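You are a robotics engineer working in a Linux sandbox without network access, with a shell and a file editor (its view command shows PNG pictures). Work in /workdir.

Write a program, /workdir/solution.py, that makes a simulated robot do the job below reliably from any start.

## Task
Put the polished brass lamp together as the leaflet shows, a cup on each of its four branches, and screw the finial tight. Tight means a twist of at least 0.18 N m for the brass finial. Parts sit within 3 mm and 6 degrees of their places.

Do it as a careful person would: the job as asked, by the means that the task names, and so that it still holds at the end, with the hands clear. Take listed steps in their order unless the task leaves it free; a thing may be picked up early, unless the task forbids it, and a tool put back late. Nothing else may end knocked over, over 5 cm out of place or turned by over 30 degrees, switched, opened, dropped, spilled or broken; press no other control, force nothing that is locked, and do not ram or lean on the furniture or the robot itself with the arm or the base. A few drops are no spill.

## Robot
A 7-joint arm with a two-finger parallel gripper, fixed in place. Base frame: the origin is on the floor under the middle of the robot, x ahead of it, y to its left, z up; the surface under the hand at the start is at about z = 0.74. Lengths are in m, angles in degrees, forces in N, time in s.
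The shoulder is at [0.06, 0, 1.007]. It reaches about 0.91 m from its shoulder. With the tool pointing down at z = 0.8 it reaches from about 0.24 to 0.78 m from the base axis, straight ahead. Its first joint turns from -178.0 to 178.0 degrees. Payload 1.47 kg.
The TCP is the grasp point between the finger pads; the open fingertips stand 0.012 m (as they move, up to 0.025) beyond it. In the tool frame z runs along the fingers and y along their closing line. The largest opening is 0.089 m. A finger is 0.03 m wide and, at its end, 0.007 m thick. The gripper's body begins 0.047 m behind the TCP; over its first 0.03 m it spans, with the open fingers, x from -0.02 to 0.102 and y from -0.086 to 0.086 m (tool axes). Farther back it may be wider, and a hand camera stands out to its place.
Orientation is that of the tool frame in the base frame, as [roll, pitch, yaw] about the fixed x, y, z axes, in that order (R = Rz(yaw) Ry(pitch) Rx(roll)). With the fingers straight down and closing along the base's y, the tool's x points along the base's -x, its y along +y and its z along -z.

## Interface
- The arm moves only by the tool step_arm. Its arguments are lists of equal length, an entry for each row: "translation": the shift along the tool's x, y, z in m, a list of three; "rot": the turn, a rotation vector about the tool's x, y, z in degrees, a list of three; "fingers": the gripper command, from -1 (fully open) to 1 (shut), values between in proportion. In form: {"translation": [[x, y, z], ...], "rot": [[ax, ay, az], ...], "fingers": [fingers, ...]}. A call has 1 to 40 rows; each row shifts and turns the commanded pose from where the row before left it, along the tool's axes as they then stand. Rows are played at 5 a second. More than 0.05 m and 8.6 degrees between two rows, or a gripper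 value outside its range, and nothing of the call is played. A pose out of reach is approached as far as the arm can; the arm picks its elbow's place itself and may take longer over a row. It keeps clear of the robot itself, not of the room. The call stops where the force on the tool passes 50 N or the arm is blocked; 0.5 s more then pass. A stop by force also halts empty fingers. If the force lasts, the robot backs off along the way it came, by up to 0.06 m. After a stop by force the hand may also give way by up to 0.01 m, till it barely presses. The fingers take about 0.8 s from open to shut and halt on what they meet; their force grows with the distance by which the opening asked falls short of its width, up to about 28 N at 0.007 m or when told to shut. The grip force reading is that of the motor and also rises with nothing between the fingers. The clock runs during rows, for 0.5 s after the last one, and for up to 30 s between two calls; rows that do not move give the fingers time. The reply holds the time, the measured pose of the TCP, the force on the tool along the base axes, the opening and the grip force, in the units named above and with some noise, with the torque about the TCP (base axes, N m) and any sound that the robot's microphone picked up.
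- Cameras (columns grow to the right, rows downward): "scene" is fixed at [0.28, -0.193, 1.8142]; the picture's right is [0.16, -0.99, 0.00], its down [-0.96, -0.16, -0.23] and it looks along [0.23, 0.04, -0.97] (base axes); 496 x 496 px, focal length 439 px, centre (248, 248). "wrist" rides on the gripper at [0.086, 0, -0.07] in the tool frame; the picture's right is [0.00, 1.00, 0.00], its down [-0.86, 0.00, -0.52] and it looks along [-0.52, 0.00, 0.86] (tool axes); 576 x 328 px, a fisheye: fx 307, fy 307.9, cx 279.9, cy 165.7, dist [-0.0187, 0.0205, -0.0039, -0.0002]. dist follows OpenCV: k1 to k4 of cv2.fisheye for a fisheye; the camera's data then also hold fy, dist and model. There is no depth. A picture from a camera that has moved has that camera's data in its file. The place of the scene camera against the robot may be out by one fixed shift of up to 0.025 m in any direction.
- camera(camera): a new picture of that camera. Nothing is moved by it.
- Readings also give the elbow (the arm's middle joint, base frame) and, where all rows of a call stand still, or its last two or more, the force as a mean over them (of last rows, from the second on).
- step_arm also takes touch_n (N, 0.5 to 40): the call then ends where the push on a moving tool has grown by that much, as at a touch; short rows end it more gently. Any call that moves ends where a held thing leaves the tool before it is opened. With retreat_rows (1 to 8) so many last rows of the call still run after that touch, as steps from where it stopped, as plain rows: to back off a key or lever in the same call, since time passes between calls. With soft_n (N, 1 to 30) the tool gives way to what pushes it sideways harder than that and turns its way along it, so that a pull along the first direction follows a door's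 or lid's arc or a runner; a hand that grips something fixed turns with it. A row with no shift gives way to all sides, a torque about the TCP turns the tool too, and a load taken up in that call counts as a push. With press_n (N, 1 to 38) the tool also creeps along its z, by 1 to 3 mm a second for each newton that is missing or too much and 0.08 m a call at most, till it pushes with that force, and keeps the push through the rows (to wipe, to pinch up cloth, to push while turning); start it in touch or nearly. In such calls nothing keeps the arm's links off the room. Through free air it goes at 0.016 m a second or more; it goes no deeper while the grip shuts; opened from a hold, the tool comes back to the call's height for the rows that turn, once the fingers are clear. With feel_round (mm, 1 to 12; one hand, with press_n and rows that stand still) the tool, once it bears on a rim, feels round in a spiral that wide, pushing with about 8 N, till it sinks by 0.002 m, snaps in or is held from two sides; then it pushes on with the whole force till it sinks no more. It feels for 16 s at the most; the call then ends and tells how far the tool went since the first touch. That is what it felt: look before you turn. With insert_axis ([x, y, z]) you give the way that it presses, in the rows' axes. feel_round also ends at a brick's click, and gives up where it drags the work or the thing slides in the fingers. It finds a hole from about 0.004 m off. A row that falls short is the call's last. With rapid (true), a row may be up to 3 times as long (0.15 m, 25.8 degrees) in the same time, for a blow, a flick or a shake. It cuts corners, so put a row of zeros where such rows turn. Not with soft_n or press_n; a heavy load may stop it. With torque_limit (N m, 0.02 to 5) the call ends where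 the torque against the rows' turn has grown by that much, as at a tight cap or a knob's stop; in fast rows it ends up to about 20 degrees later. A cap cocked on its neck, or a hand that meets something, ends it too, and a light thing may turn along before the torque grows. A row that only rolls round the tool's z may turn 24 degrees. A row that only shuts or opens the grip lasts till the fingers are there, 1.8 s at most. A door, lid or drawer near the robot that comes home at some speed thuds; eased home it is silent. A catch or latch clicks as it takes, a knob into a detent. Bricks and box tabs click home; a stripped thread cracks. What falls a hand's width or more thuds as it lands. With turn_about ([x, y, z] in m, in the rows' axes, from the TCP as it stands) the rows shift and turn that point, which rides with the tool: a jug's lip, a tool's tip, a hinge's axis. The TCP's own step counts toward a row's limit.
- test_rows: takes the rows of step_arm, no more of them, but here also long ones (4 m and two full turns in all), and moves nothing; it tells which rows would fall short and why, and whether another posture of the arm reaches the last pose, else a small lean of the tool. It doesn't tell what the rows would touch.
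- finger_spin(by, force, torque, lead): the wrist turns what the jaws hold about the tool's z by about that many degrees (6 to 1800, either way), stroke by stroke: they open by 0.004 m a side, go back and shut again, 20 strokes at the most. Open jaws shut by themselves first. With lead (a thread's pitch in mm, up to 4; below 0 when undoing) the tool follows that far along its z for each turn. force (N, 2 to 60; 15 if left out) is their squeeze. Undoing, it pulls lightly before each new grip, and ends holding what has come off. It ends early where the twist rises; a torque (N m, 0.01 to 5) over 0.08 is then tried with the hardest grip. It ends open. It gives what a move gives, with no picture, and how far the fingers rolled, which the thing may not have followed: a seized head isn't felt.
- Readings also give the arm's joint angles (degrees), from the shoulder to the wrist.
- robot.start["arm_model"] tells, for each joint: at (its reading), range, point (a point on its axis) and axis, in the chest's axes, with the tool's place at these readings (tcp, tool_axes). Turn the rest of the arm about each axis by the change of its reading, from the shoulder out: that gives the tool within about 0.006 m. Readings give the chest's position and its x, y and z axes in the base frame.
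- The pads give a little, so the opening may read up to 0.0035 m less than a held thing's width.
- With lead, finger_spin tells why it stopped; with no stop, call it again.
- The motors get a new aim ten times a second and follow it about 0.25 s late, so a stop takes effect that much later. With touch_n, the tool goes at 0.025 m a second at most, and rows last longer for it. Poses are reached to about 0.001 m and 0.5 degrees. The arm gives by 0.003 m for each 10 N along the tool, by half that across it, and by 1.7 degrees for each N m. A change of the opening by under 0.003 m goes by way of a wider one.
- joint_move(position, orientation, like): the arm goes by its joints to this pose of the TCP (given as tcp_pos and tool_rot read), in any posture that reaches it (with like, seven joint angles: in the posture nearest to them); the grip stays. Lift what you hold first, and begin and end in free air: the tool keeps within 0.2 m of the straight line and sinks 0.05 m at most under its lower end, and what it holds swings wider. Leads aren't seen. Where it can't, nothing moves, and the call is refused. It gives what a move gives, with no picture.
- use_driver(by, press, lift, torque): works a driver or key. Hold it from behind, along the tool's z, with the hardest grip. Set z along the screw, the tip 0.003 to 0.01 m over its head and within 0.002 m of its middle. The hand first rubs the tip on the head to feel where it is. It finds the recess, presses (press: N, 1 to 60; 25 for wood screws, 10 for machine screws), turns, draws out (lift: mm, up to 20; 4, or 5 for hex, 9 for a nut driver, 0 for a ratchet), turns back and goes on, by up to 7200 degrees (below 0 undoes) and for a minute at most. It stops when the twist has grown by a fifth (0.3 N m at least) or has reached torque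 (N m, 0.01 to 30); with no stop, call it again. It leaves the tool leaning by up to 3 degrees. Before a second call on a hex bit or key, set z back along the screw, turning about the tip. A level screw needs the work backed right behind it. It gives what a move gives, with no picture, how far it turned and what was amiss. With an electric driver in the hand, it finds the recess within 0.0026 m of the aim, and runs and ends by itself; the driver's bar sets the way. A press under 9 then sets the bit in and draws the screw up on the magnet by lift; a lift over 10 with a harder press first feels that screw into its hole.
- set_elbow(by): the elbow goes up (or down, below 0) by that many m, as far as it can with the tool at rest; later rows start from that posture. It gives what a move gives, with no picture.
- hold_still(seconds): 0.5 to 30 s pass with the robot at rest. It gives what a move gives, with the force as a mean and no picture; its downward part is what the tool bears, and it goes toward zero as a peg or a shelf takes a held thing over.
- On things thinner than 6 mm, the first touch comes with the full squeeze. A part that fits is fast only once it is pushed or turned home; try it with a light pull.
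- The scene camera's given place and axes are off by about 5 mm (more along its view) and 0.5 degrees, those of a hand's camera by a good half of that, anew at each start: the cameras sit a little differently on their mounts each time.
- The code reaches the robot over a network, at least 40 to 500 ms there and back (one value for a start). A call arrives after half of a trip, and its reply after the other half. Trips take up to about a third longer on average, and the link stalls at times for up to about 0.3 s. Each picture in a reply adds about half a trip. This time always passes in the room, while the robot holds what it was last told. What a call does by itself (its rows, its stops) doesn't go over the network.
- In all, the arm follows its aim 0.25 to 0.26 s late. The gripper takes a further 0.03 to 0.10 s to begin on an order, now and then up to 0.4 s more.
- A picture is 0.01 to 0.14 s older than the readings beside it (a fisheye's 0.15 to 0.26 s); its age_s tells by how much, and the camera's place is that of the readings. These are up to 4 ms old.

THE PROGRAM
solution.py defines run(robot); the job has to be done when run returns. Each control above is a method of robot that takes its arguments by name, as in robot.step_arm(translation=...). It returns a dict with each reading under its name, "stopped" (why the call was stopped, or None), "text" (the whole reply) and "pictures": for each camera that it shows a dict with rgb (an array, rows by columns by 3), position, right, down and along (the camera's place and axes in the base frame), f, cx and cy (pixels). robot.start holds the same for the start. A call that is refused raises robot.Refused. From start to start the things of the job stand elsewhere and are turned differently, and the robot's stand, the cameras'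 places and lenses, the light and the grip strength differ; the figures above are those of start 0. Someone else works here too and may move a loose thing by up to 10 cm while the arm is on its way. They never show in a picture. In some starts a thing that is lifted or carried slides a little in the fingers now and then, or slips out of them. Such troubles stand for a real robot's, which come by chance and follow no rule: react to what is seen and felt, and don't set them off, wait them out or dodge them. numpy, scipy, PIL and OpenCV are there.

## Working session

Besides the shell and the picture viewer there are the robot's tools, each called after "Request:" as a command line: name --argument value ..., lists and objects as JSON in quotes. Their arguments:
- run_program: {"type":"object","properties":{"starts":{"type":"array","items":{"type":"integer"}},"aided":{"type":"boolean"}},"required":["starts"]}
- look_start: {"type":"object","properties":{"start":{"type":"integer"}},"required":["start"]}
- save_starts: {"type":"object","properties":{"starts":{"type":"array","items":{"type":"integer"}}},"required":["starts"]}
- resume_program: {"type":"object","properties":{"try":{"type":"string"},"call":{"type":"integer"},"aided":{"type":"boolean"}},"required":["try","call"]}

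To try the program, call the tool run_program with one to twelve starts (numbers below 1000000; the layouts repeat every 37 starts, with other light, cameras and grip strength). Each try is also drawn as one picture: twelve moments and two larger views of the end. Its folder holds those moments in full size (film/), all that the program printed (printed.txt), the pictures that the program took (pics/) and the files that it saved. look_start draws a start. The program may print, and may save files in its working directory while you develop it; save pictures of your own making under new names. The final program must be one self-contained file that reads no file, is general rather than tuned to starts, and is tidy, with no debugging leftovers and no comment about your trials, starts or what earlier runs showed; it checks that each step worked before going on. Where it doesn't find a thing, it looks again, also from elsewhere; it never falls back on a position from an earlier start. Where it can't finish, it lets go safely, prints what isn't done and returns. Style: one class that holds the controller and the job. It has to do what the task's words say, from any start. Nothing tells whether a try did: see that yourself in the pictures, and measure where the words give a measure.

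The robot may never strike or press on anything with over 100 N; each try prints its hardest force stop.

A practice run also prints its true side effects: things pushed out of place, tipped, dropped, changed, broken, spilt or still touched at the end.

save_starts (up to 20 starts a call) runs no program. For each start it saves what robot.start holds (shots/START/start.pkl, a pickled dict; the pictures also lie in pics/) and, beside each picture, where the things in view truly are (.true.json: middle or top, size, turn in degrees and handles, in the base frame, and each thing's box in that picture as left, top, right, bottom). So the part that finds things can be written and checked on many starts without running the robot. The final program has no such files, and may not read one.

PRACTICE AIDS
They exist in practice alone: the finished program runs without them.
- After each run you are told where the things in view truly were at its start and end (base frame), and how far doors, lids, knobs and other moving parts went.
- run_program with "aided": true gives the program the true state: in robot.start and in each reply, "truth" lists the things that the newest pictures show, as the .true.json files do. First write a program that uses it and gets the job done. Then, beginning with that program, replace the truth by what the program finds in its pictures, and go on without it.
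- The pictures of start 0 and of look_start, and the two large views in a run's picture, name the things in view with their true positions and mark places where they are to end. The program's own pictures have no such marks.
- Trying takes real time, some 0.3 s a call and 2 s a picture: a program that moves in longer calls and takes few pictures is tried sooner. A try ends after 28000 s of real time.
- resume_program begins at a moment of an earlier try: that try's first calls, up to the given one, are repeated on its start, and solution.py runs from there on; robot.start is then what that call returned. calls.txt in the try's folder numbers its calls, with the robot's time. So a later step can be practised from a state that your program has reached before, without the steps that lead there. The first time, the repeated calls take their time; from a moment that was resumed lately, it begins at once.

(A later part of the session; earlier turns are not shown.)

```bash
cd /workdir; wc -l w/src/*.py w/debug.py; cat w/src/a_geometry.py w/src/b_shapes.py w/src/c_parts.py
```

```text
   86 w/src/a_geometry.py
   57 w/src/b_shapes.py
   87 w/src/c_parts.py
  226 w/src/d_vision.py
  174 w/src/e_search.py
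  130 w/src/f_arm.py
  226 w/src/g_plan.py
  563 w/src/h_job.py
   82 w/debug.py
 1631 total
"""Assemble the brass lamp: find the parts with the hand camera, stack them on the rod,
plug in the branches, screw the finial tight and set a cup on each branch.

Poses are 4 x 4 matrices in the base frame, lengths are in m (shape tables: mm), angles in degrees.
"""
import itertools
import time
from collections import Counter
from types import SimpleNamespace as Record

import cv2
import numpy as np
from scipy import ndimage
from scipy.optimize import linear_sum_assignment
from scipy.spatial import ConvexHull, cKDTree
from scipy.spatial.transform import Rotation

MM = 0.001
X, Y, Z = np.eye(3)


# ---------------------------------------------------------------- geometry

def norm(v):
    return np.sqrt(dot(v, v))


def unit(v):
    return v / np.maximum(norm(v), 1e-12)[..., None]


def dot(a, b):
    return np.einsum('...i,...i->...', a, b)


def wrap(angle):
    return (angle + 180) % 360 - 180


def heading(v):
    return np.degrees(np.arctan2(v[1], v[0]))


def pose(rotation=np.eye(3), place=(0, 0, 0)):
    T = np.eye(4)
    T[:3, :3], T[:3, 3] = rotation, place
    return T


def shift(by):
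    return pose(place=by)


def turn(axis, angle=1.0, about=(0, 0, 0)):
    """Rotation by the vector axis * angle about a point."""
    R = cv2.Rodrigues(np.radians(np.asarray(axis, float) * angle))[0]
    return pose(R, about - R @ about)


def inverse(T):
    return pose(T[:3, :3].T, -T[:3, :3].T @ T[:3, 3])


def apply(T, points):
    return np.asarray(points) @ T[:3, :3].T + T[:3, 3]


def rotation_vector(R):
    return Rotation.from_matrix(R[:3, :3]).as_rotvec(degrees=True)


def apart(A, B):
    """Distance and angle between two poses."""
    cosine = (np.sum(A[:3, :3] * B[:3, :3]) - 1) / 2
    return norm(A[:3, 3] - B[:3, 3]), np.degrees(np.arccos(np.clip(cosine, -1, 1)))


def lean(T):
    """Angle between a pose's z axis and the vertical."""
    return np.degrees(np.arccos(np.clip(T[2, 2], -1, 1)))


def without(things, gone):
    return [thing for thing in things if all(thing is not g for g in gone)]


# ---------------------------------------------------------------- shapes

def loft(loops):
    """Closed surface through a row of loops (mm): its triangles, and its edges as
    rows of start, end and the normals of the two faces that meet there."""
    v = np.asarray(loops, float) * MM
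    v = np.concatenate([0 * v[:1] + v[0].mean(0), v, 0 * v[:1] + v[-1].mean(0)])
    w = np.roll(v, -1, 1)
    n = unit(np.cross(w[1:] - v[:-1], v[1:] - w[:-1]))
    faces = np.concatenate([np.stack([v[:-1], w[:-1], w[1:]], 2), np.stack([v[:-1], w[1:], v[1:]], 2)])
    edges = np.concatenate([np.stack([v[1:-1], w[1:-1], n[:-1], n[1:]], 2),
                            np.stack([v[:-1], v[1:], n, np.roll(n, 1, 1)], 2)])
    return Record(faces=faces.reshape(-1, 3, 3), edges=edges.reshape(-1, 4, 3))


def lathe(profile, sides=32):
    """Body of revolution about z from (radius, height) pairs."""
    a = np.arange(sides) * 2 * np.pi / sides
    grow = 1 + (np.pi / sides) ** 2 / 3
    return loft([np.c_[r * grow * np.cos(a), r * grow * np.sin(a), z + 0 * a] for r, z in profile])


def box(x, y, z):
    return loft([[(x[0], y[0], h), (x[1], y[0], h), (x[1], y[1], h), (x[0], y[1], h)] for h in z])


def band(stations, half):
    """Flat bar in the x-z plane from rows of x, z of its upper and x, z of its lower edge."""
    return loft([[(c, -half, d), (c, half, d), (a, half, b), (a, -half, b)] for a, b, c, d in stations])


def placed(mesh, T):
    edges = mesh.edges @ T[:3, :3].T
    edges[:, :2] += T[:3, 3]
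    return Record(faces=apply(T, mesh.faces), edges=edges)


def joined(meshes):
    return Record(faces=np.concatenate([m.faces for m in meshes]), edges=np.concatenate([m.edges for m in meshes]))


def assembly(parts):
    return joined([placed(part.kind.mesh, part.pose) for part in parts])


def cloud(mesh, spacing):
    """Points spread over a mesh's surface."""
    sides = mesh.faces[:, 1:] - mesh.faces[:, :1]
    area = norm(np.cross(sides[:, 0], sides[:, 1])) / 2
    rng = np.random.default_rng(0)
    which = rng.choice(len(area), int(6 * area.sum() / spacing ** 2) + 1, p=area / area.sum())
    uv = rng.random((len(which), 2))
    uv = np.where(uv.sum(1, keepdims=True) > 1, 1 - uv, uv)
    points = np.r_[mesh.edges[:, 0], mesh.faces[which, 0] + np.einsum('nk,nki->ni', uv, sides[which])]
    return points[np.unique(np.round(points / spacing), axis=0, return_index=True)[1]]


# ---------------------------------------------------------------- the things of the job

def make_kind(mesh, rests, grips=(), round=True, rises=(0,)):
    """A kind of part. Rests are the ways it lies still, rises the heights over the table at which it may do so."""
    corners = mesh.edges[:, 0]
    middle = (corners.min(0) + corners.max(0)) / 2
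    rests = [R @ shift(-middle) for R in rests]
    rests = [shift(-Z * apply(R, corners)[:, 2].min()) @ R for R in rests]
    return Record(mesh=mesh, points=cloud(mesh, 1.5 * MM), shell=cloud(mesh, 3.5 * MM), middle=middle, rests=rests,
                  radius=max(norm(apply(R, corners)[:, :2]).max() for R in rests), height=corners[:, 2].max(),
                  weight=8.3e4 * np.linalg.det(mesh.faces).sum() / 6, grips=grips, round=round, rises=rises)


def make_grip(width, contact, depth, closing=Y, cost=0, play=12, approach=None):
    """Where the pads meet a part, how wide it is there, how far the fingertips go past that point, and by how much
    the open fingers are wider (mm). Grips with a cost only serve to move a part on the table, and those with an
    approach hold only if the fingers point along it."""
    return Record(width=width * MM, opened=(width + play) * MM, contact=np.multiply(contact, MM), depth=depth * MM,
                  closing=closing, cost=cost, approach=approach)


def make_part(name, T, goal=None):
    """A part at a pose. Once on the lamp it has a goal there, and a record of how it was last seen to sit."""
    return Record(name=name, kind=KINDS[name], pose=T, goal=goal, seen=goal is None, askew=False, retries=0)


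def turned_part(profile, width, contact, depth, lying=(), bore=4.7, sides=32, marks=()):
    """A round part with a bore, gripped across a width at the height of contact."""
    radius, top = profile[-1]
    hole = [(bore, top), (bore, top - 8)] if radius > 10 else []
    mesh = joined([lathe([(bore, 8), (bore, 0), *profile, *hole], sides), *marks])
    return make_kind(mesh, [turn(Y, a) for a in (0, *lying, 180)], [make_grip(width, contact * Z, depth)])


def branch_part():
    """A branch: the origin is where its peg leaves the shoulder, and x points to the cup's pin."""
    arm = band([(-3, 5.1, 7.6, 5.1), (-2.4, 9.1, 8.9, 5.8), (5.7, 16, 13.3, 9.4), (13, 20.5, 17.3, 11.5),
                (21.9, 22.3, 21.9, 12.3), (30.9, 20.8, 26.9, 11.7), (38.4, 15.7, 31.3, 8.8), (43.1, 8.4, 34.6, 3.5),
                (46.4, 2.5, 39.1, -3.9), (52.1, -2.1, 46.9, -10.5), (58.2, -4.4, 56.2, -14.1),
                (64.5, -4.8, 65.8, -14.6), (70, -3.6, 74.5, -12.5), (72.6, -1.8, 80.6, -8.7),
                (73, -0.7, 82.8, -4.5), (73.1, 0.7, 82.8, 0.7)], 3.24)
    knob = placed(lathe([(7.15, -3.24), (7.15, 3.24)], 20), shift(np.array([26.9, 0, 27]) * MM) @ turn(X, 90))
    peg = loft([[(-w, -w, z), (w, -w, z), (w, w, z), (-w, w, z)] for w, z in [(2.4, -18.1), (3.5, -16.4), (3.5, 0.5)]])
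    plate = lathe([(5.7, 0), (10, 4.9), (10.5, 5.9), (2.9, 6.1), (2.9, 13.5), (1.2, 17)], 20)
    mesh = joined([arm, knob, peg, box((-4.7, 8.1), (-4.65, 4.65), (0, 5.4)), placed(plate, shift(CUP_SEAT * [1, 0, 0]))])
    rests = [turn(Y, 4.2), turn(Y, -3.5) @ turn(X, 90.7), turn(Y, -3.5) @ turn(X, -90.7)]
    grips = [make_grip(6.5, (24, 0, 19), 11), make_grip(71.3, (55.3, 0, 19.8), 5.5, turn(Y, 28)[:3, 0], approach=Y),
             make_grip(21, (77.9, 0, 5.5), 7, X, 0.5, 8), make_grip(14.3, (27.4, 0, 30), 5, turn(Y, 10)[:3, 0], 1, 8),
             make_grip(11.5, (39, 0, 5), 4, turn(Y, -37)[:3, 0], 1.5), make_grip(7, (0, 0, -9), 3.5, X, 1.5, 8)]
    return make_kind(mesh, rests, grips, round=False, rises=(0, 0.008, 0.016, 0.028))


TABLE = 0.74
FOOT_TOP, ROD_TOP, THREAD = 34 * MM, 245 * MM, 7.3 * MM
SOCKET, PEG, PIN = 18.5 * MM, 18.1 * MM, 11 * MM
CUP_SEAT = np.array([77.9, 0, 6]) * MM
KINDS = {
    'foot': make_kind(lathe([(74.3, 0), (74.8, 6.6), (71.4, 9.3), (65.2, 12.5), (44.3, 18.5), (37.3, 24.3), (21.5, 29.2),
                         (19, 34.2), (3.8, 34), (3.8, 243), (3, 245)], 64), [pose()]),
    'vase stem': turned_part([(16.9, 0), (17.2, 4), (11.6, 7.4), (20.2, 16.6), (21.2, 21.7), (19.9, 27.9), (11, 40.5),
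                              (15.1, 46)], 42.5, 21.7, 14, lying=(78, 103)),
    'collar': turned_part([(19.9, 0), (27.7, 4.3), (28, 11.9), (15.7, 16)], 56, 8, 7, lying=(88,)),
    'large dish': turned_part([(31, 0), (55.1, 6.6), (66.3, 15.2), (60.5, 16.5), (58, 12), (54, 9), (45, 7), (13.4, 4.9),
                               (11.7, 22.9), (12.6, 26)], 26, 19, 7.5, sides=64),
    'beaded stem': turned_part([(11.9, 0), (16.2, 7.9), (15.9, 11), (10.2, 19.3), (16.2, 27.8), (15.9, 31.3), (12.1, 38)],
                               32.5, 29, 12, lying=(90,)),
    'branch ring': turned_part([(23.1, 0), (28.8, 2.9), (27.1, 10.4), (28.8, 15.6), (27, 20)], 57, 10, 8.5, lying=(90,),
                               marks=[placed(box((14.8, 22.2), (-3.7, 3.7), (19, 20.05)), turn(Z, a)) for a in range(0, 360, 90)]),
    'branch': branch_part(),
    'slim stem': turned_part([(11.8, 0), (12.1, 3.8), (8.9, 6.3), (8.7, 23.6), (11.3, 26.9), (12.1, 30)],
                             24, 28.5, 7.5, lying=(90,)),
    'small dish': turned_part([(19.7, 0), (32.3, 6.1), (39, 12.7), (40, 15.7), (36.2, 15.7), (34, 10), (30, 6.5), (13.3, 5),
                               (11.7, 17.3), (12.6, 20)], 25.5, 15, 7, sides=48),
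    'finial': turned_part([(13.6, 0), (14, 15.3), (8.4, 19.2), (15.2, 26.7), (15.9, 32.8), (13.4, 39.8), (4.2, 52), (1.8, 60)],
                          32, 31, 14, lying=(86,), bore=4),
    'cup': turned_part([(8.9, 0), (11.1, 1.7), (7.1, 8), (7.7, 12.3), (18, 17.7), (20.2, 21.6), (22.6, 28.2), (23.1, 29),
                        (20.4, 29), (16, 21), (8, 19)], 46, 28.5, 15, lying=(65.6,), bore=3.5),
}
RACK_SOCKETS = np.array([(-31.5, y, 32) for y in (-69, -23, 23, 69)]) * MM
RACK = joined([box((-65, 65), (-95, 95), (0, 10)), box((-43, -20), (-95, 95), (9, 32)), box((21, 42), (-95, 95), (9, 17))])
LEAFLET = loft([[(0, y, 0), (139, y, 265), (192, y, 0)] for y in (-211, 211)])
ROBOT_BASE = placed(lathe([(65, 0), (65, 330)]), shift([0.06, 0, TABLE]))
STEPS = ['vase stem', 'collar', 'large dish', 'beaded stem', 'branch ring', *['branch'] * 4,
         'slim stem', 'small dish', 'finial', *['cup'] * 4]
OUTER_PARTS = ('branch', 'finial', 'cup')
```

```bash
cd /workdir; cat w/src/d_vision.py w/src/e_search.py
```

```text
# ---------------------------------------------------------------- vision

def table_colour(pictures):
    """Colour of the grey table, the commonest dark and dull thing in view."""
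    pixels = np.concatenate([cv2.blur(p['rgb'], (5, 5))[:200:4, ::4].reshape(-1, 3) for p in pictures]).astype(float)
    light = pixels.mean(1)
    return np.median(pixels[(np.ptp(pixels, axis=1) < 0.4 * light) & (light < np.median(light))], 0)


def make_view(picture, grey, fingers):
    """A hand-camera picture with its colours balanced and sorted by material, and the fingers' mesh in it."""
    colour = cv2.GaussianBlur((picture['rgb'] * grey.mean() / grey).astype(np.float32), (0, 0), 0.7)
    red, green, blue = colour.transpose(2, 0, 1)
    light = colour.mean(2) / np.float32(grey.mean())
    brass = np.clip(((green - 0.4 * red - 0.6 * blue) / (green + 20) - 0.04) / 0.12, 0, 1) * (red > 0.9 * green)
    wood = np.clip(((red - green) / (red + 20) - 0.07) / 0.06, 0, 1) * (1 - brass)
    paper = np.clip((light - 1.7) / 0.4, 0, 1) * (1 - wood)
    layers = np.dstack([colour, brass])
    slope = np.dstack([cv2.Scharr(layers, -1, 1, 0, scale=1 / 32), cv2.Scharr(layers, -1, 0, 1, scale=1 / 32)])
    axes = Rotation.from_matrix(np.transpose([picture['right'], picture['down'], picture['along']])).as_matrix()
    view = Record(given=pose(axes, picture['position']), lens=np.array([picture['f'], picture['fy']]),
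                  centre=np.array([picture['cx'], picture['cy']]), dist=picture['dist'], fingers=fingers.faces,
                  light=light, brass=brass, wood=wood, paper=paper, slope=slope, free=np.ones_like(brass))
    set_mount(view, np.zeros(7))
    cover(view, fingers, 3)
    return view


def set_mount(view, mount):
    """Correct a view for the camera's shift, turn (radians) and relative error of focal length."""
    view.camera = view.given @ shift(mount[:3]) @ turn(np.degrees(mount[3:6]))
    view.focal = view.lens * (1 + mount[6])


def silhouette(view, mesh, margin=0):
    """Mask of the pixels that a mesh covers, grown by a margin."""
    mask = np.zeros(view.brass.shape, np.uint8)
    w = np.linspace(0, 1, 6)[:-1, None, None, None]
    rims = (mesh.faces * (1 - w) + np.roll(mesh.faces, -1, 1) * w).transpose(1, 2, 0, 3).reshape(len(mesh.faces), -1, 3)
    for rim in np.round(project(view, rims) * 4).astype(np.int32):
        cv2.fillPoly(mask, [rim], 1, shift=2)
    return cv2.dilate(mask, np.ones((2 * margin + 1,) * 2, np.uint8))


def cover(view, mesh, margin=2):
    """Mark the pixels of a mesh as accounted for."""
    view.free = view.free * (1 - silhouette(view, mesh, margin))


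def project(view, points):
    """Pixels of base-frame points in a fisheye picture."""
    c = (points - view.camera[:3, 3]) @ view.camera[:3, :3]
    r = np.maximum(np.hypot(c[..., 0], c[..., 1]), 1e-9)
    angle = np.minimum(np.arctan2(r, c[..., 2]), 1.5)
    bent = angle * np.polyval([*view.dist[::-1], 1], angle ** 2)
    return view.centre + view.focal * c[..., :2] * (bent / r)[..., None]


def in_frame(view, pixels, margin=2):
    return ((pixels > margin) & (pixels < np.array(view.brass.shape[::-1]) - 1 - margin)).all(-1)


def sample(image, pixels):
    """Values of an image at an (n, m, 2) array of pixels, 0 outside it."""
    return cv2.remap(image, pixels.astype(np.float32), None, cv2.INTER_LINEAR)


def nearness(faces, eye, points):
    """For each line of sight: the point's distance over that of the first face hit, 0 for no hit."""
    v = faces - eye
    normal = np.cross(v[:, 1] - v[:, 0], v[:, 2] - v[:, 0])
    volume = dot(normal, v[:, 0])
    v, normal, volume = (a[volume < -1e-15] for a in (v, normal, volume))
    corners, rays = unit(v), points - eye
    middle = unit(corners.sum(1))
    i, j = np.nonzero(middle @ unit(rays).T >= dot(corners, middle[:, None]).min(1, initial=1)[:, None])
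    hit = (dot(np.cross(v, np.roll(v, -1, 1))[i], rays[j][:, None]) <= 0).all(1)
    result = np.zeros(len(points))
    np.maximum.at(result, j[hit], (dot(normal[i], rays[j]) / volume[i])[hit])
    return result


def contour(mesh, T, view, others=(), count=250):
    """Points on the edges of a mesh that a view shows, in the mesh's frame, with the edges'
    directions (the body lies to their left) and whether they are on its outline."""
    eye = apply(inverse(T), view.camera[:3, 3])
    a, b, n1, n2 = mesh.edges.transpose(1, 0, 2)
    front1, front2 = dot(eye - a, n1) > 0, dot(eye - a, n2) > 0
    keep = np.flatnonzero((front1 != front2) | (front1 & (dot(n1, n2) < 0.55)))
    keep = keep[dot(np.cross(n1[keep], n2[keep]), (b - a)[keep]) < 0]
    a, along, rim = a[keep], (b - a)[keep], (front1 != front2)[keep]
    across = np.cross(unit(a - eye), along) / norm(a - eye)[:, None]
    ends = np.cumsum(norm(across)) * view.focal[0]
    step = max(2.0, ends[-1] / (2 * count))
    s = np.arange(step / 2, ends[-1], step)
    i = np.searchsorted(ends, s)
    t = 1 - (ends[i] - s) / (norm(across[i]) * view.focal[0])
    points, rim = a[i] + t[:, None] * along[i], rim[i]
    side = np.sign(dot(across[i], (n1 + n2)[keep][i]))[:, None]
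    probes = points + unit(across[i]) * side * rim[:, None] * 0.4 * MM
    near = nearness(mesh.faces, eye, probes)
    seen = (near < 1 + MM / norm(points - eye)) & in_frame(view, project(view, apply(T, points)))
    other = nearness(np.concatenate([view.fingers, *others]), view.camera[:3, 3], apply(T, probes))
    seen &= other < 1.01
    near = np.maximum(near, other)
    return Record(points=points[seen], along=(unit(along[i]) * side)[seen], outer=(rim & (near == 0))[seen], step=step)


def contour_pixels(line, T, view):
    """Pixels of a contour and its outward normals in the picture."""
    pixels = project(view, apply(T, line.points))
    tangent = unit(project(view, apply(T, line.points + 0.1 * MM * line.along)) - pixels)
    return pixels, np.c_[-tangent[:, 1], tangent[:, 0]]


def find_edges(view, pixels, normals, outer, reach):
    """Offset along each normal to the likeliest edge in the picture, and how clear that edge is (0 to 1)."""
    s = np.arange(-reach - 1, reach + 1.1, 0.5)
    spots = pixels[:, None] + normals[:, None] * s[:, None]
    slope = sample(view.slope, spots).reshape(len(pixels), len(s), 2, 4)
    across = np.einsum('nsdc,nd->nsc', slope, normals)
    along = np.einsum('nsdc,nd->nsc', slope, normals[:, ::-1] * [1, -1])
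    strength = norm(across[..., :3])
    clear = strength / (strength + 4) * strength ** 2 / (strength ** 2 + 3 * norm(along[..., :3]) ** 2 + 1e-9)
    fading = ndimage.maximum_filter1d(np.clip(-across[..., 3] / 0.1, 0, 1), 5, axis=1)
    merit = clear * np.where(outer[:, None], 0.35 + 0.65 * fading, 1) * np.exp(-0.7 * (s / reach) ** 2)
    peak = (strength[:, 1:-1] >= strength[:, :-2]) & (strength[:, 1:-1] > strength[:, 2:])
    rows = np.arange(len(pixels))
    k = np.argmax(merit[:, 1:-1] * peak, 1) + 1
    before, at, after = strength[rows, k - 1], strength[rows, k], strength[rows, k + 1]
    fine = 0.25 * (after - before) / np.maximum(2 * at - before - after, 1e-6)
    return s[k] + np.clip(fine, -0.25, 0.25), clear[rows, k] * peak[rows, k - 1]


def edge_terms(line, T, view, reach):
    """Residuals (px) and weights of a contour, its base-frame points, and each residual's gradient by its point."""
    pixels, normals = contour_pixels(line, T, view)
    offset, clear = find_edges(view, pixels, normals, line.outer, reach)
    points = apply(T, line.points)
    gradient = dot(project(view, points[:, None] + 0.1 * MM * np.eye(3)) - pixels[:, None], normals[:, None]) / (0.1 * MM)
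    weight = clear * np.where(line.outer, 1, 0.6) / (1 + (offset / (0.25 * reach)) ** 2)
    return Record(offset=offset, clear=clear, weight=weight, points=points, gradient=gradient)


def fit(mesh, T, views, slack, reaches=(8, 5, 3, 2), others=(), axes=np.eye(3), pivot=None):
    """Move a mesh onto the edges that the views show. The slack tells how far its pose may be out:
    three shifts (mm) and three turns about the given axes through the pivot."""
    prior = 1 / np.r_[np.multiply(slack[:3], MM), np.radians(slack[3:])] ** 2
    pivot = mesh.faces.mean((0, 1)) if pivot is None else pivot
    moved = np.zeros(6)
    for reach in reaches:
        centre = apply(T, pivot)
        H, g = np.diag(prior), -prior * moved
        for view in views:
            line = contour(mesh, T, view, others)
            if len(line.points) > 5:
                e = edge_terms(line, T, view, reach)
                J = np.c_[e.gradient @ axes, np.cross(e.points - centre, e.gradient) @ axes]
                H, g = H + J.T @ (J * e.weight[:, None]), g + J.T @ (e.weight * e.offset)
        step = np.linalg.solve(H, g)
        moved += step
        T = shift(axes @ step[:3]) @ turn(axes @ np.degrees(step[3:]), 1, centre) @ T
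    return T


def agreement(mesh, T, views, others=(), sides=1.0):
    """How well the views bear out a brass mesh at a pose (0 to 1), and the length of edge (px) that they show.
    Edges that run up the picture count by the weight given for sides."""
    marks, length = 0, 0
    for view in views:
        line = contour(mesh, T, view, others)
        if len(line.points) > 5:
            pixels, normals = contour_pixels(line, T, view)
            offset, clear = find_edges(view, pixels, normals, line.outer, 3)
            inside = sample(view.brass, pixels[:, None] - normals[:, None] * [[1.5], [3]]).max(1)
            weight = line.step * np.interp(abs(normals[:, 1]), (0.1, 0.5), (sides, 1))
            marks += weight @ (clear * np.exp(-(offset / 1.2) ** 2) * (0.3 + 0.7 * inside))
            length += weight.sum()
    return marks / (length + 10), length


def refit_held(hold, tool, view, others):
    """Pose of a part in the fingers, and how well a view bears it out. It is taken to
    have slid or turned between the pads only where that fits clearly better."""
    mesh, T, contact = hold.kind.mesh, tool @ hold.pose, hold.grip.contact

    def refit(guess, slack, reaches):
        guess = fit(mesh, guess, [view], slack, reaches, others, tool[:3, :3], contact)
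        return guess, agreement(mesh, guess, [view], others, 0.15)[0]

    best = refit(T, (1, 0.5, 1, 1, 1, 1) if hold.kind.round else (0.2, 0.4, 0.2, 0.5, 0.15, 0.5), (4, 3, 2))
    bar = max(best[1] + (0.03 if hold.kind.round else 0.08), 0.3)
    for (x, z), angle in itertools.product([(0, 0), (0, 5), (0, -4), (4, 2), (-4, 2), (0, 10)], (0, -10, 10)):
        if best[1] > 0.55:
            break
        guess = shift(tool[:3, :3] @ (x, 0, z) * MM) @ turn(tool[:3, 1], angle, apply(T, contact)) @ T
        guess, quality = refit(guess, (2, 0.5, 3, 1.5, 3, 1.5), (9, 5, 3, 2))
        if (merit := quality - 0.003 * apart(guess, T)[1]) > bar:
            best, bar = (guess, quality), merit
    return best


def calibrate(mount, sightings, reach):
    """One step of the joint fit of the camera's mount and the places of things that stand on the table.
    Sightings pair each such thing with the views that show it."""
    prior = 1 / np.array([3 * MM] * 3 + [0.006] * 3 + [0.006]) ** 2
    H = np.diag(np.r_[prior, np.full(2 * len(sightings), 1 / 0.01 ** 2)])
    g = np.r_[-prior * mount, np.zeros(2 * len(sightings))]
    for k, (part, views) in enumerate(sightings):
        index = np.r_[:7, 7 + 2 * k, 8 + 2 * k]
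        for view in views:
            set_mount(view, mount)
            line = contour(part.kind.mesh, part.pose, view)
            if len(line.points) > 5:
                e = edge_terms(line, part.pose, view, reach)
                pixels, normals = contour_pixels(line, part.pose, view)
                R, eye = view.camera[:3, :3], view.camera[:3, 3]
                J = np.c_[-e.gradient @ R, -np.cross(e.points - eye, e.gradient) @ R,
                          dot(pixels - view.centre, normals), e.gradient[:, :2]]
                H[np.ix_(index, index)] += J.T @ (J * e.weight[:, None])
                g[index] += J.T @ (e.weight * e.offset)
    step = np.linalg.solve(H, g)
    for (part, _), by in zip(sightings, step[7:].reshape(-1, 2)):
        part.pose = shift([*by, 0]) @ part.pose
    return mount + step[:7]

# ---------------------------------------------------------------- finding things

def level_grid(xs, ys, z):
    return np.stack(np.broadcast_arrays(xs[:, None], ys[None], z), -1)


def overhead(views, material, grid):
    """Share of the views that show a material at each point of a grid."""
    total, weights = 0, 0
    for view in views:
        pixels = project(view, grid)
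        weight = sample(view.free, pixels) * np.exp(-(norm(grid - view.camera[:3, 3]) / 0.6) ** 4)
        total, weights = total + weight * sample(getattr(view, material), pixels), weights + weight
    return total / (weights + 0.05)


def find_fixture(views, material, footprint):
    """Pose of the rack or the leaflet, from a rectangle (mm) of its material with bare table around it."""
    xs, ys, cell = np.arange(-0.1, 1.3, 0.005), np.arange(-0.9, 0.9, 0.005), 0.005
    image = (2 * overhead(views, material, level_grid(xs, ys, TABLE + 0.005)) - 1).astype(np.float32)
    (x0, x1), (y0, y1) = np.multiply(footprint, MM)
    half = int(np.hypot(x1, y1) / cell) + 8
    local = level_grid(*[np.arange(-half, half + 1) * cell] * 2, 0)
    found = []
    for yaw in range(0, 360, 4):
        x, y, _ = apply(turn(Z, -yaw), local).transpose(2, 0, 1)
        gap = np.maximum(np.maximum(x0 - x, x - x1), np.maximum(y0 - y, y - y1))
        template = ((-0.03 < gap) & (gap < 0)) * 1.0 - ((0 < gap) & (gap < 0.03) & (x < x1))
        score = cv2.filter2D(image, -1, template.astype(np.float32), borderType=cv2.BORDER_REPLICATE)
        i, j = np.unravel_index(score.argmax(), score.shape)
        found.append((score[i, j], shift([xs[i], ys[j], TABLE]) @ turn(Z, yaw)))
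    return max(found, key=lambda f: f[0])[1]


def find_leaflet(views):
    return placed(LEAFLET, find_fixture(views, 'paper', ((0, 100), (-211, 211))))


def find_rack(views):
    """The rack, turned so that its sockets fall on dark spots."""
    T = find_fixture(views, 'wood', ((-65, 65), (-95, 95)))
    close = best_views(views, T[:3, 3])
    poses = [fit(RACK, T @ turn(Z, a), close, (10, 10, 0.01, 0.01, 0.01, 4), (8, 5, 3)) for a in (0, 180)]
    return placed(RACK, min(poses, key=lambda T: sum(
        sample(cv2.erode(v.light, np.ones((3, 3))), project(v, apply(T, RACK_SOCKETS))[None]).sum() for v in close)))


def large_discs(views, count=3):
    """Middles of the widest patches of brass on the table."""
    grid = level_grid(np.arange(0.1, 1, 0.004), np.arange(-0.8, 0.8, 0.004), TABLE + 0.008)
    radius = norm(level_grid(*[np.arange(-22, 23) * 0.004] * 2, 0))
    score = cv2.filter2D(overhead(views, 'brass', grid), -1, (radius < 0.075) - 0.5 * (radius < 0.088))
    for _ in range(count):
        middle = grid[np.unravel_index(score.argmax(), score.shape)]
        score[norm(grid - middle) < 0.1] = -np.inf
        yield np.array([*middle[:2], TABLE])


def best_views(views, point, count=4):
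    """The nearest views in which a point and its surroundings are not hidden."""
    ring = point + np.array([[0, 0, 0], X, -X, Y, -Y]) * 0.025
    merit = np.array([sample(v.free, project(v, ring)[None]).mean() / norm(v.camera[:3, 3] - point) ** 2 for v in views])
    return [views[i] for i in np.argsort(-merit)[:count] if merit[i] > 0.3 * merit.max()]


def rough_pose(kind, rest, views, seed, window=18, cell=2 * MM):
    """The pose near a seed in which a kind's silhouettes cover the most brass and the least else, with its score."""
    half = int(kind.radius / cell) + 12
    span = np.arange(-half - window, half + window + 1) * cell
    grid = level_grid(seed[0] + span, seed[1] + span, seed[2])
    images = [sample(v.free * (2 * v.brass - 1), project(v, grid)) for v in views]
    cells = level_grid(*[np.arange(2.0 * window + 1)] * 2, 0)[..., :2]
    best = (-np.inf, None)
    for yaw in range(0, 360, 10 if not kind.round else 20 if 10 < lean(rest) < 170 else 360):
        T = shift([*seed[:2], TABLE]) @ turn(Z, yaw) @ rest
        points, scores = apply(T, kind.points), 0
        for view, image in zip(views, images):
            eye = view.camera[:3, 3]
            shadow = eye[:2] + (points[:, :2] - eye[:2]) * ((seed[2] - eye[2]) / (points[:, 2:] - eye[2]))
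            index = np.round((shadow - seed[:2]) / cell).astype(int) + half
            template = np.zeros((2 * half + 1,) * 2, np.float32)
            template[tuple(index[((index >= 0) & (index <= 2 * half)).all(1)].T)] = 1
            match = cv2.matchTemplate(image, template, cv2.TM_CCORR)
            slant = (seed - eye)[:2] / (eye - seed)[2] / cell
            scores += np.array([sample(match, (cells + slant * rise)[..., ::-1]) for rise in kind.rises]) / len(views)
        k, i, j = np.unravel_index(scores.argmax(), scores.shape)
        if scores[k, i, j] > best[0]:
            best = (scores[k, i, j], shift([(i - window) * cell, (j - window) * cell, kind.rises[k]]) @ T)
    return best


def settle(kind, T, views, others=(), reaches=(6, 4, 3, 2)):
    """Refine the pose of a loose part. One that is not square on the table may be propped on something."""
    spin = 0.05 if kind is not KINDS['branch ring'] and kind.round and abs(T[2, 2]) > 0.99 else 10
    if not kind.round or np.greater(apart(T, rested(kind, T)), (MM, 1)).any():
        T = fit(kind.mesh, T, views, (5, 5, 3, 6, 6, spin), reaches, others, pivot=kind.middle)
        if np.greater(apart(T, rested(kind, T)), (5 * MM, 4)).any():
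            return T
    return fit(kind.mesh, rested(kind, T), views, (5, 5, 0.02, 0.05, 0.05, spin), reaches, others, pivot=kind.middle)


def nearest_rest(kind, T):
    return min(kind.rests, key=lambda R: abs(lean(R) - lean(T)) if kind.round else norm(R[2, :3] - T[2, :3]))


def rested(kind, T):
    """The nearest pose in which a part lies still on the table."""
    rest = nearest_rest(kind, T)
    if kind.round and 10 < lean(rest) < 170:
        rest = rest @ turn(Z, heading(rest[2]) - heading(T[2]))
    return shift([*apply(T, kind.middle)[:2], TABLE]) @ turn(Z, heading((T @ inverse(rest))[:, 0])) @ rest


def identify(names, views, seed):
    """What the brass at a seed may be: for the likely kinds, the best pose and the evidence for it."""
    found, most = {}, 25
    for lying in (False, True):
        if any(f.quality > 0.5 for f in found.values()):
            break
        rough = [(*rough_pose(KINDS[name], rest, views, seed), name) for name in names
                 for rest in KINDS[name].rests if (10 < lean(rest) < 170) == lying]
        rough.sort(key=lambda r: -r[0])
        for score, T, name in rough[:6]:
            most = max(most, score)
            if score > 0.7 * most:
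                kind = KINDS[name]
                if name == 'branch ring':
                    T = max((T @ turn(Z, a) for a in range(0, 90, 15)), key=lambda T: agreement(kind.mesh, T, views)[0])
                T = settle(kind, T, views)
                quality, length = agreement(kind.mesh, T, views)
                evidence = (quality - 0.2) * length * (0.8 if kind.round and lean(T) > 10 else 1)
                if name not in found or evidence > found[name].evidence:
                    found[name] = Record(**vars(make_part(name, T)), quality=quality, evidence=evidence, cover=score)
    return {name: f for name, f in found.items() if f.cover > 0.7 * most and f.evidence > 0}


def find_parts(views, names):
    """Account for the brass in the views, the largest patch first. Yields the candidates for each thing found."""
    xs, ys = np.arange(-0.2, 1.05, 0.003), np.arange(-0.9, 0.9, 0.003)
    grids = [level_grid(xs, ys, TABLE + z) for z in (0.008, 0.028)]
    share = np.array([overhead(views, 'brass', grid) for grid in grids])
    for _ in range(40):
        labels, count = ndimage.label(ndimage.maximum_filter(share.max(0), 3) > 0.6)
        areas = np.bincount(labels[share.max(0) > 0.6], minlength=1)
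        if areas.max() < 12:
            return
        patch = labels == areas.argmax()
        inner = ndimage.distance_transform_edt(patch)
        seed = np.mean(grids, 0)[inner > 0.7 * inner.max()].mean(0)
        distance = norm((grids[0] - seed)[..., :2])
        close = best_views(views, seed, 3)
        found = identify(names, close, seed) if close else {}
        if not found:
            share[:, patch & (distance < 0.05)] = 0
            continue
        yield found
        best = max(found.values(), key=lambda f: f.evidence)
        for view in views:
            cover(view, placed(best.kind.mesh, best.pose))
        near = np.ix_((distance < 0.12).any(1), (distance < 0.12).any(0))
        for layer, grid in zip(share, grids):
            layer[near] = np.minimum(layer[near], overhead(views, 'brass', grid[near]))


def name_parts(things, wanted):
    """Give the wanted names to the things that fit them best. The others are kept as nameless obstacles."""
    parts = [max(found.values(), key=lambda f: f.evidence) for found in things]
    merit = np.array([[found[name].evidence / best.evidence + found[name].quality if name in found else -1 for name in wanted]
                      for found, best in zip(things, parts)]).reshape(len(things), len(wanted))
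    names = {i: wanted[j] for i, j in zip(*linear_sum_assignment(-merit)) if merit[i, j] > 0.6}
    return [things[i][names[i]] if i in names else Record(name=None, kind=part.kind, pose=part.pose)
            for i, part in enumerate(parts)]
```

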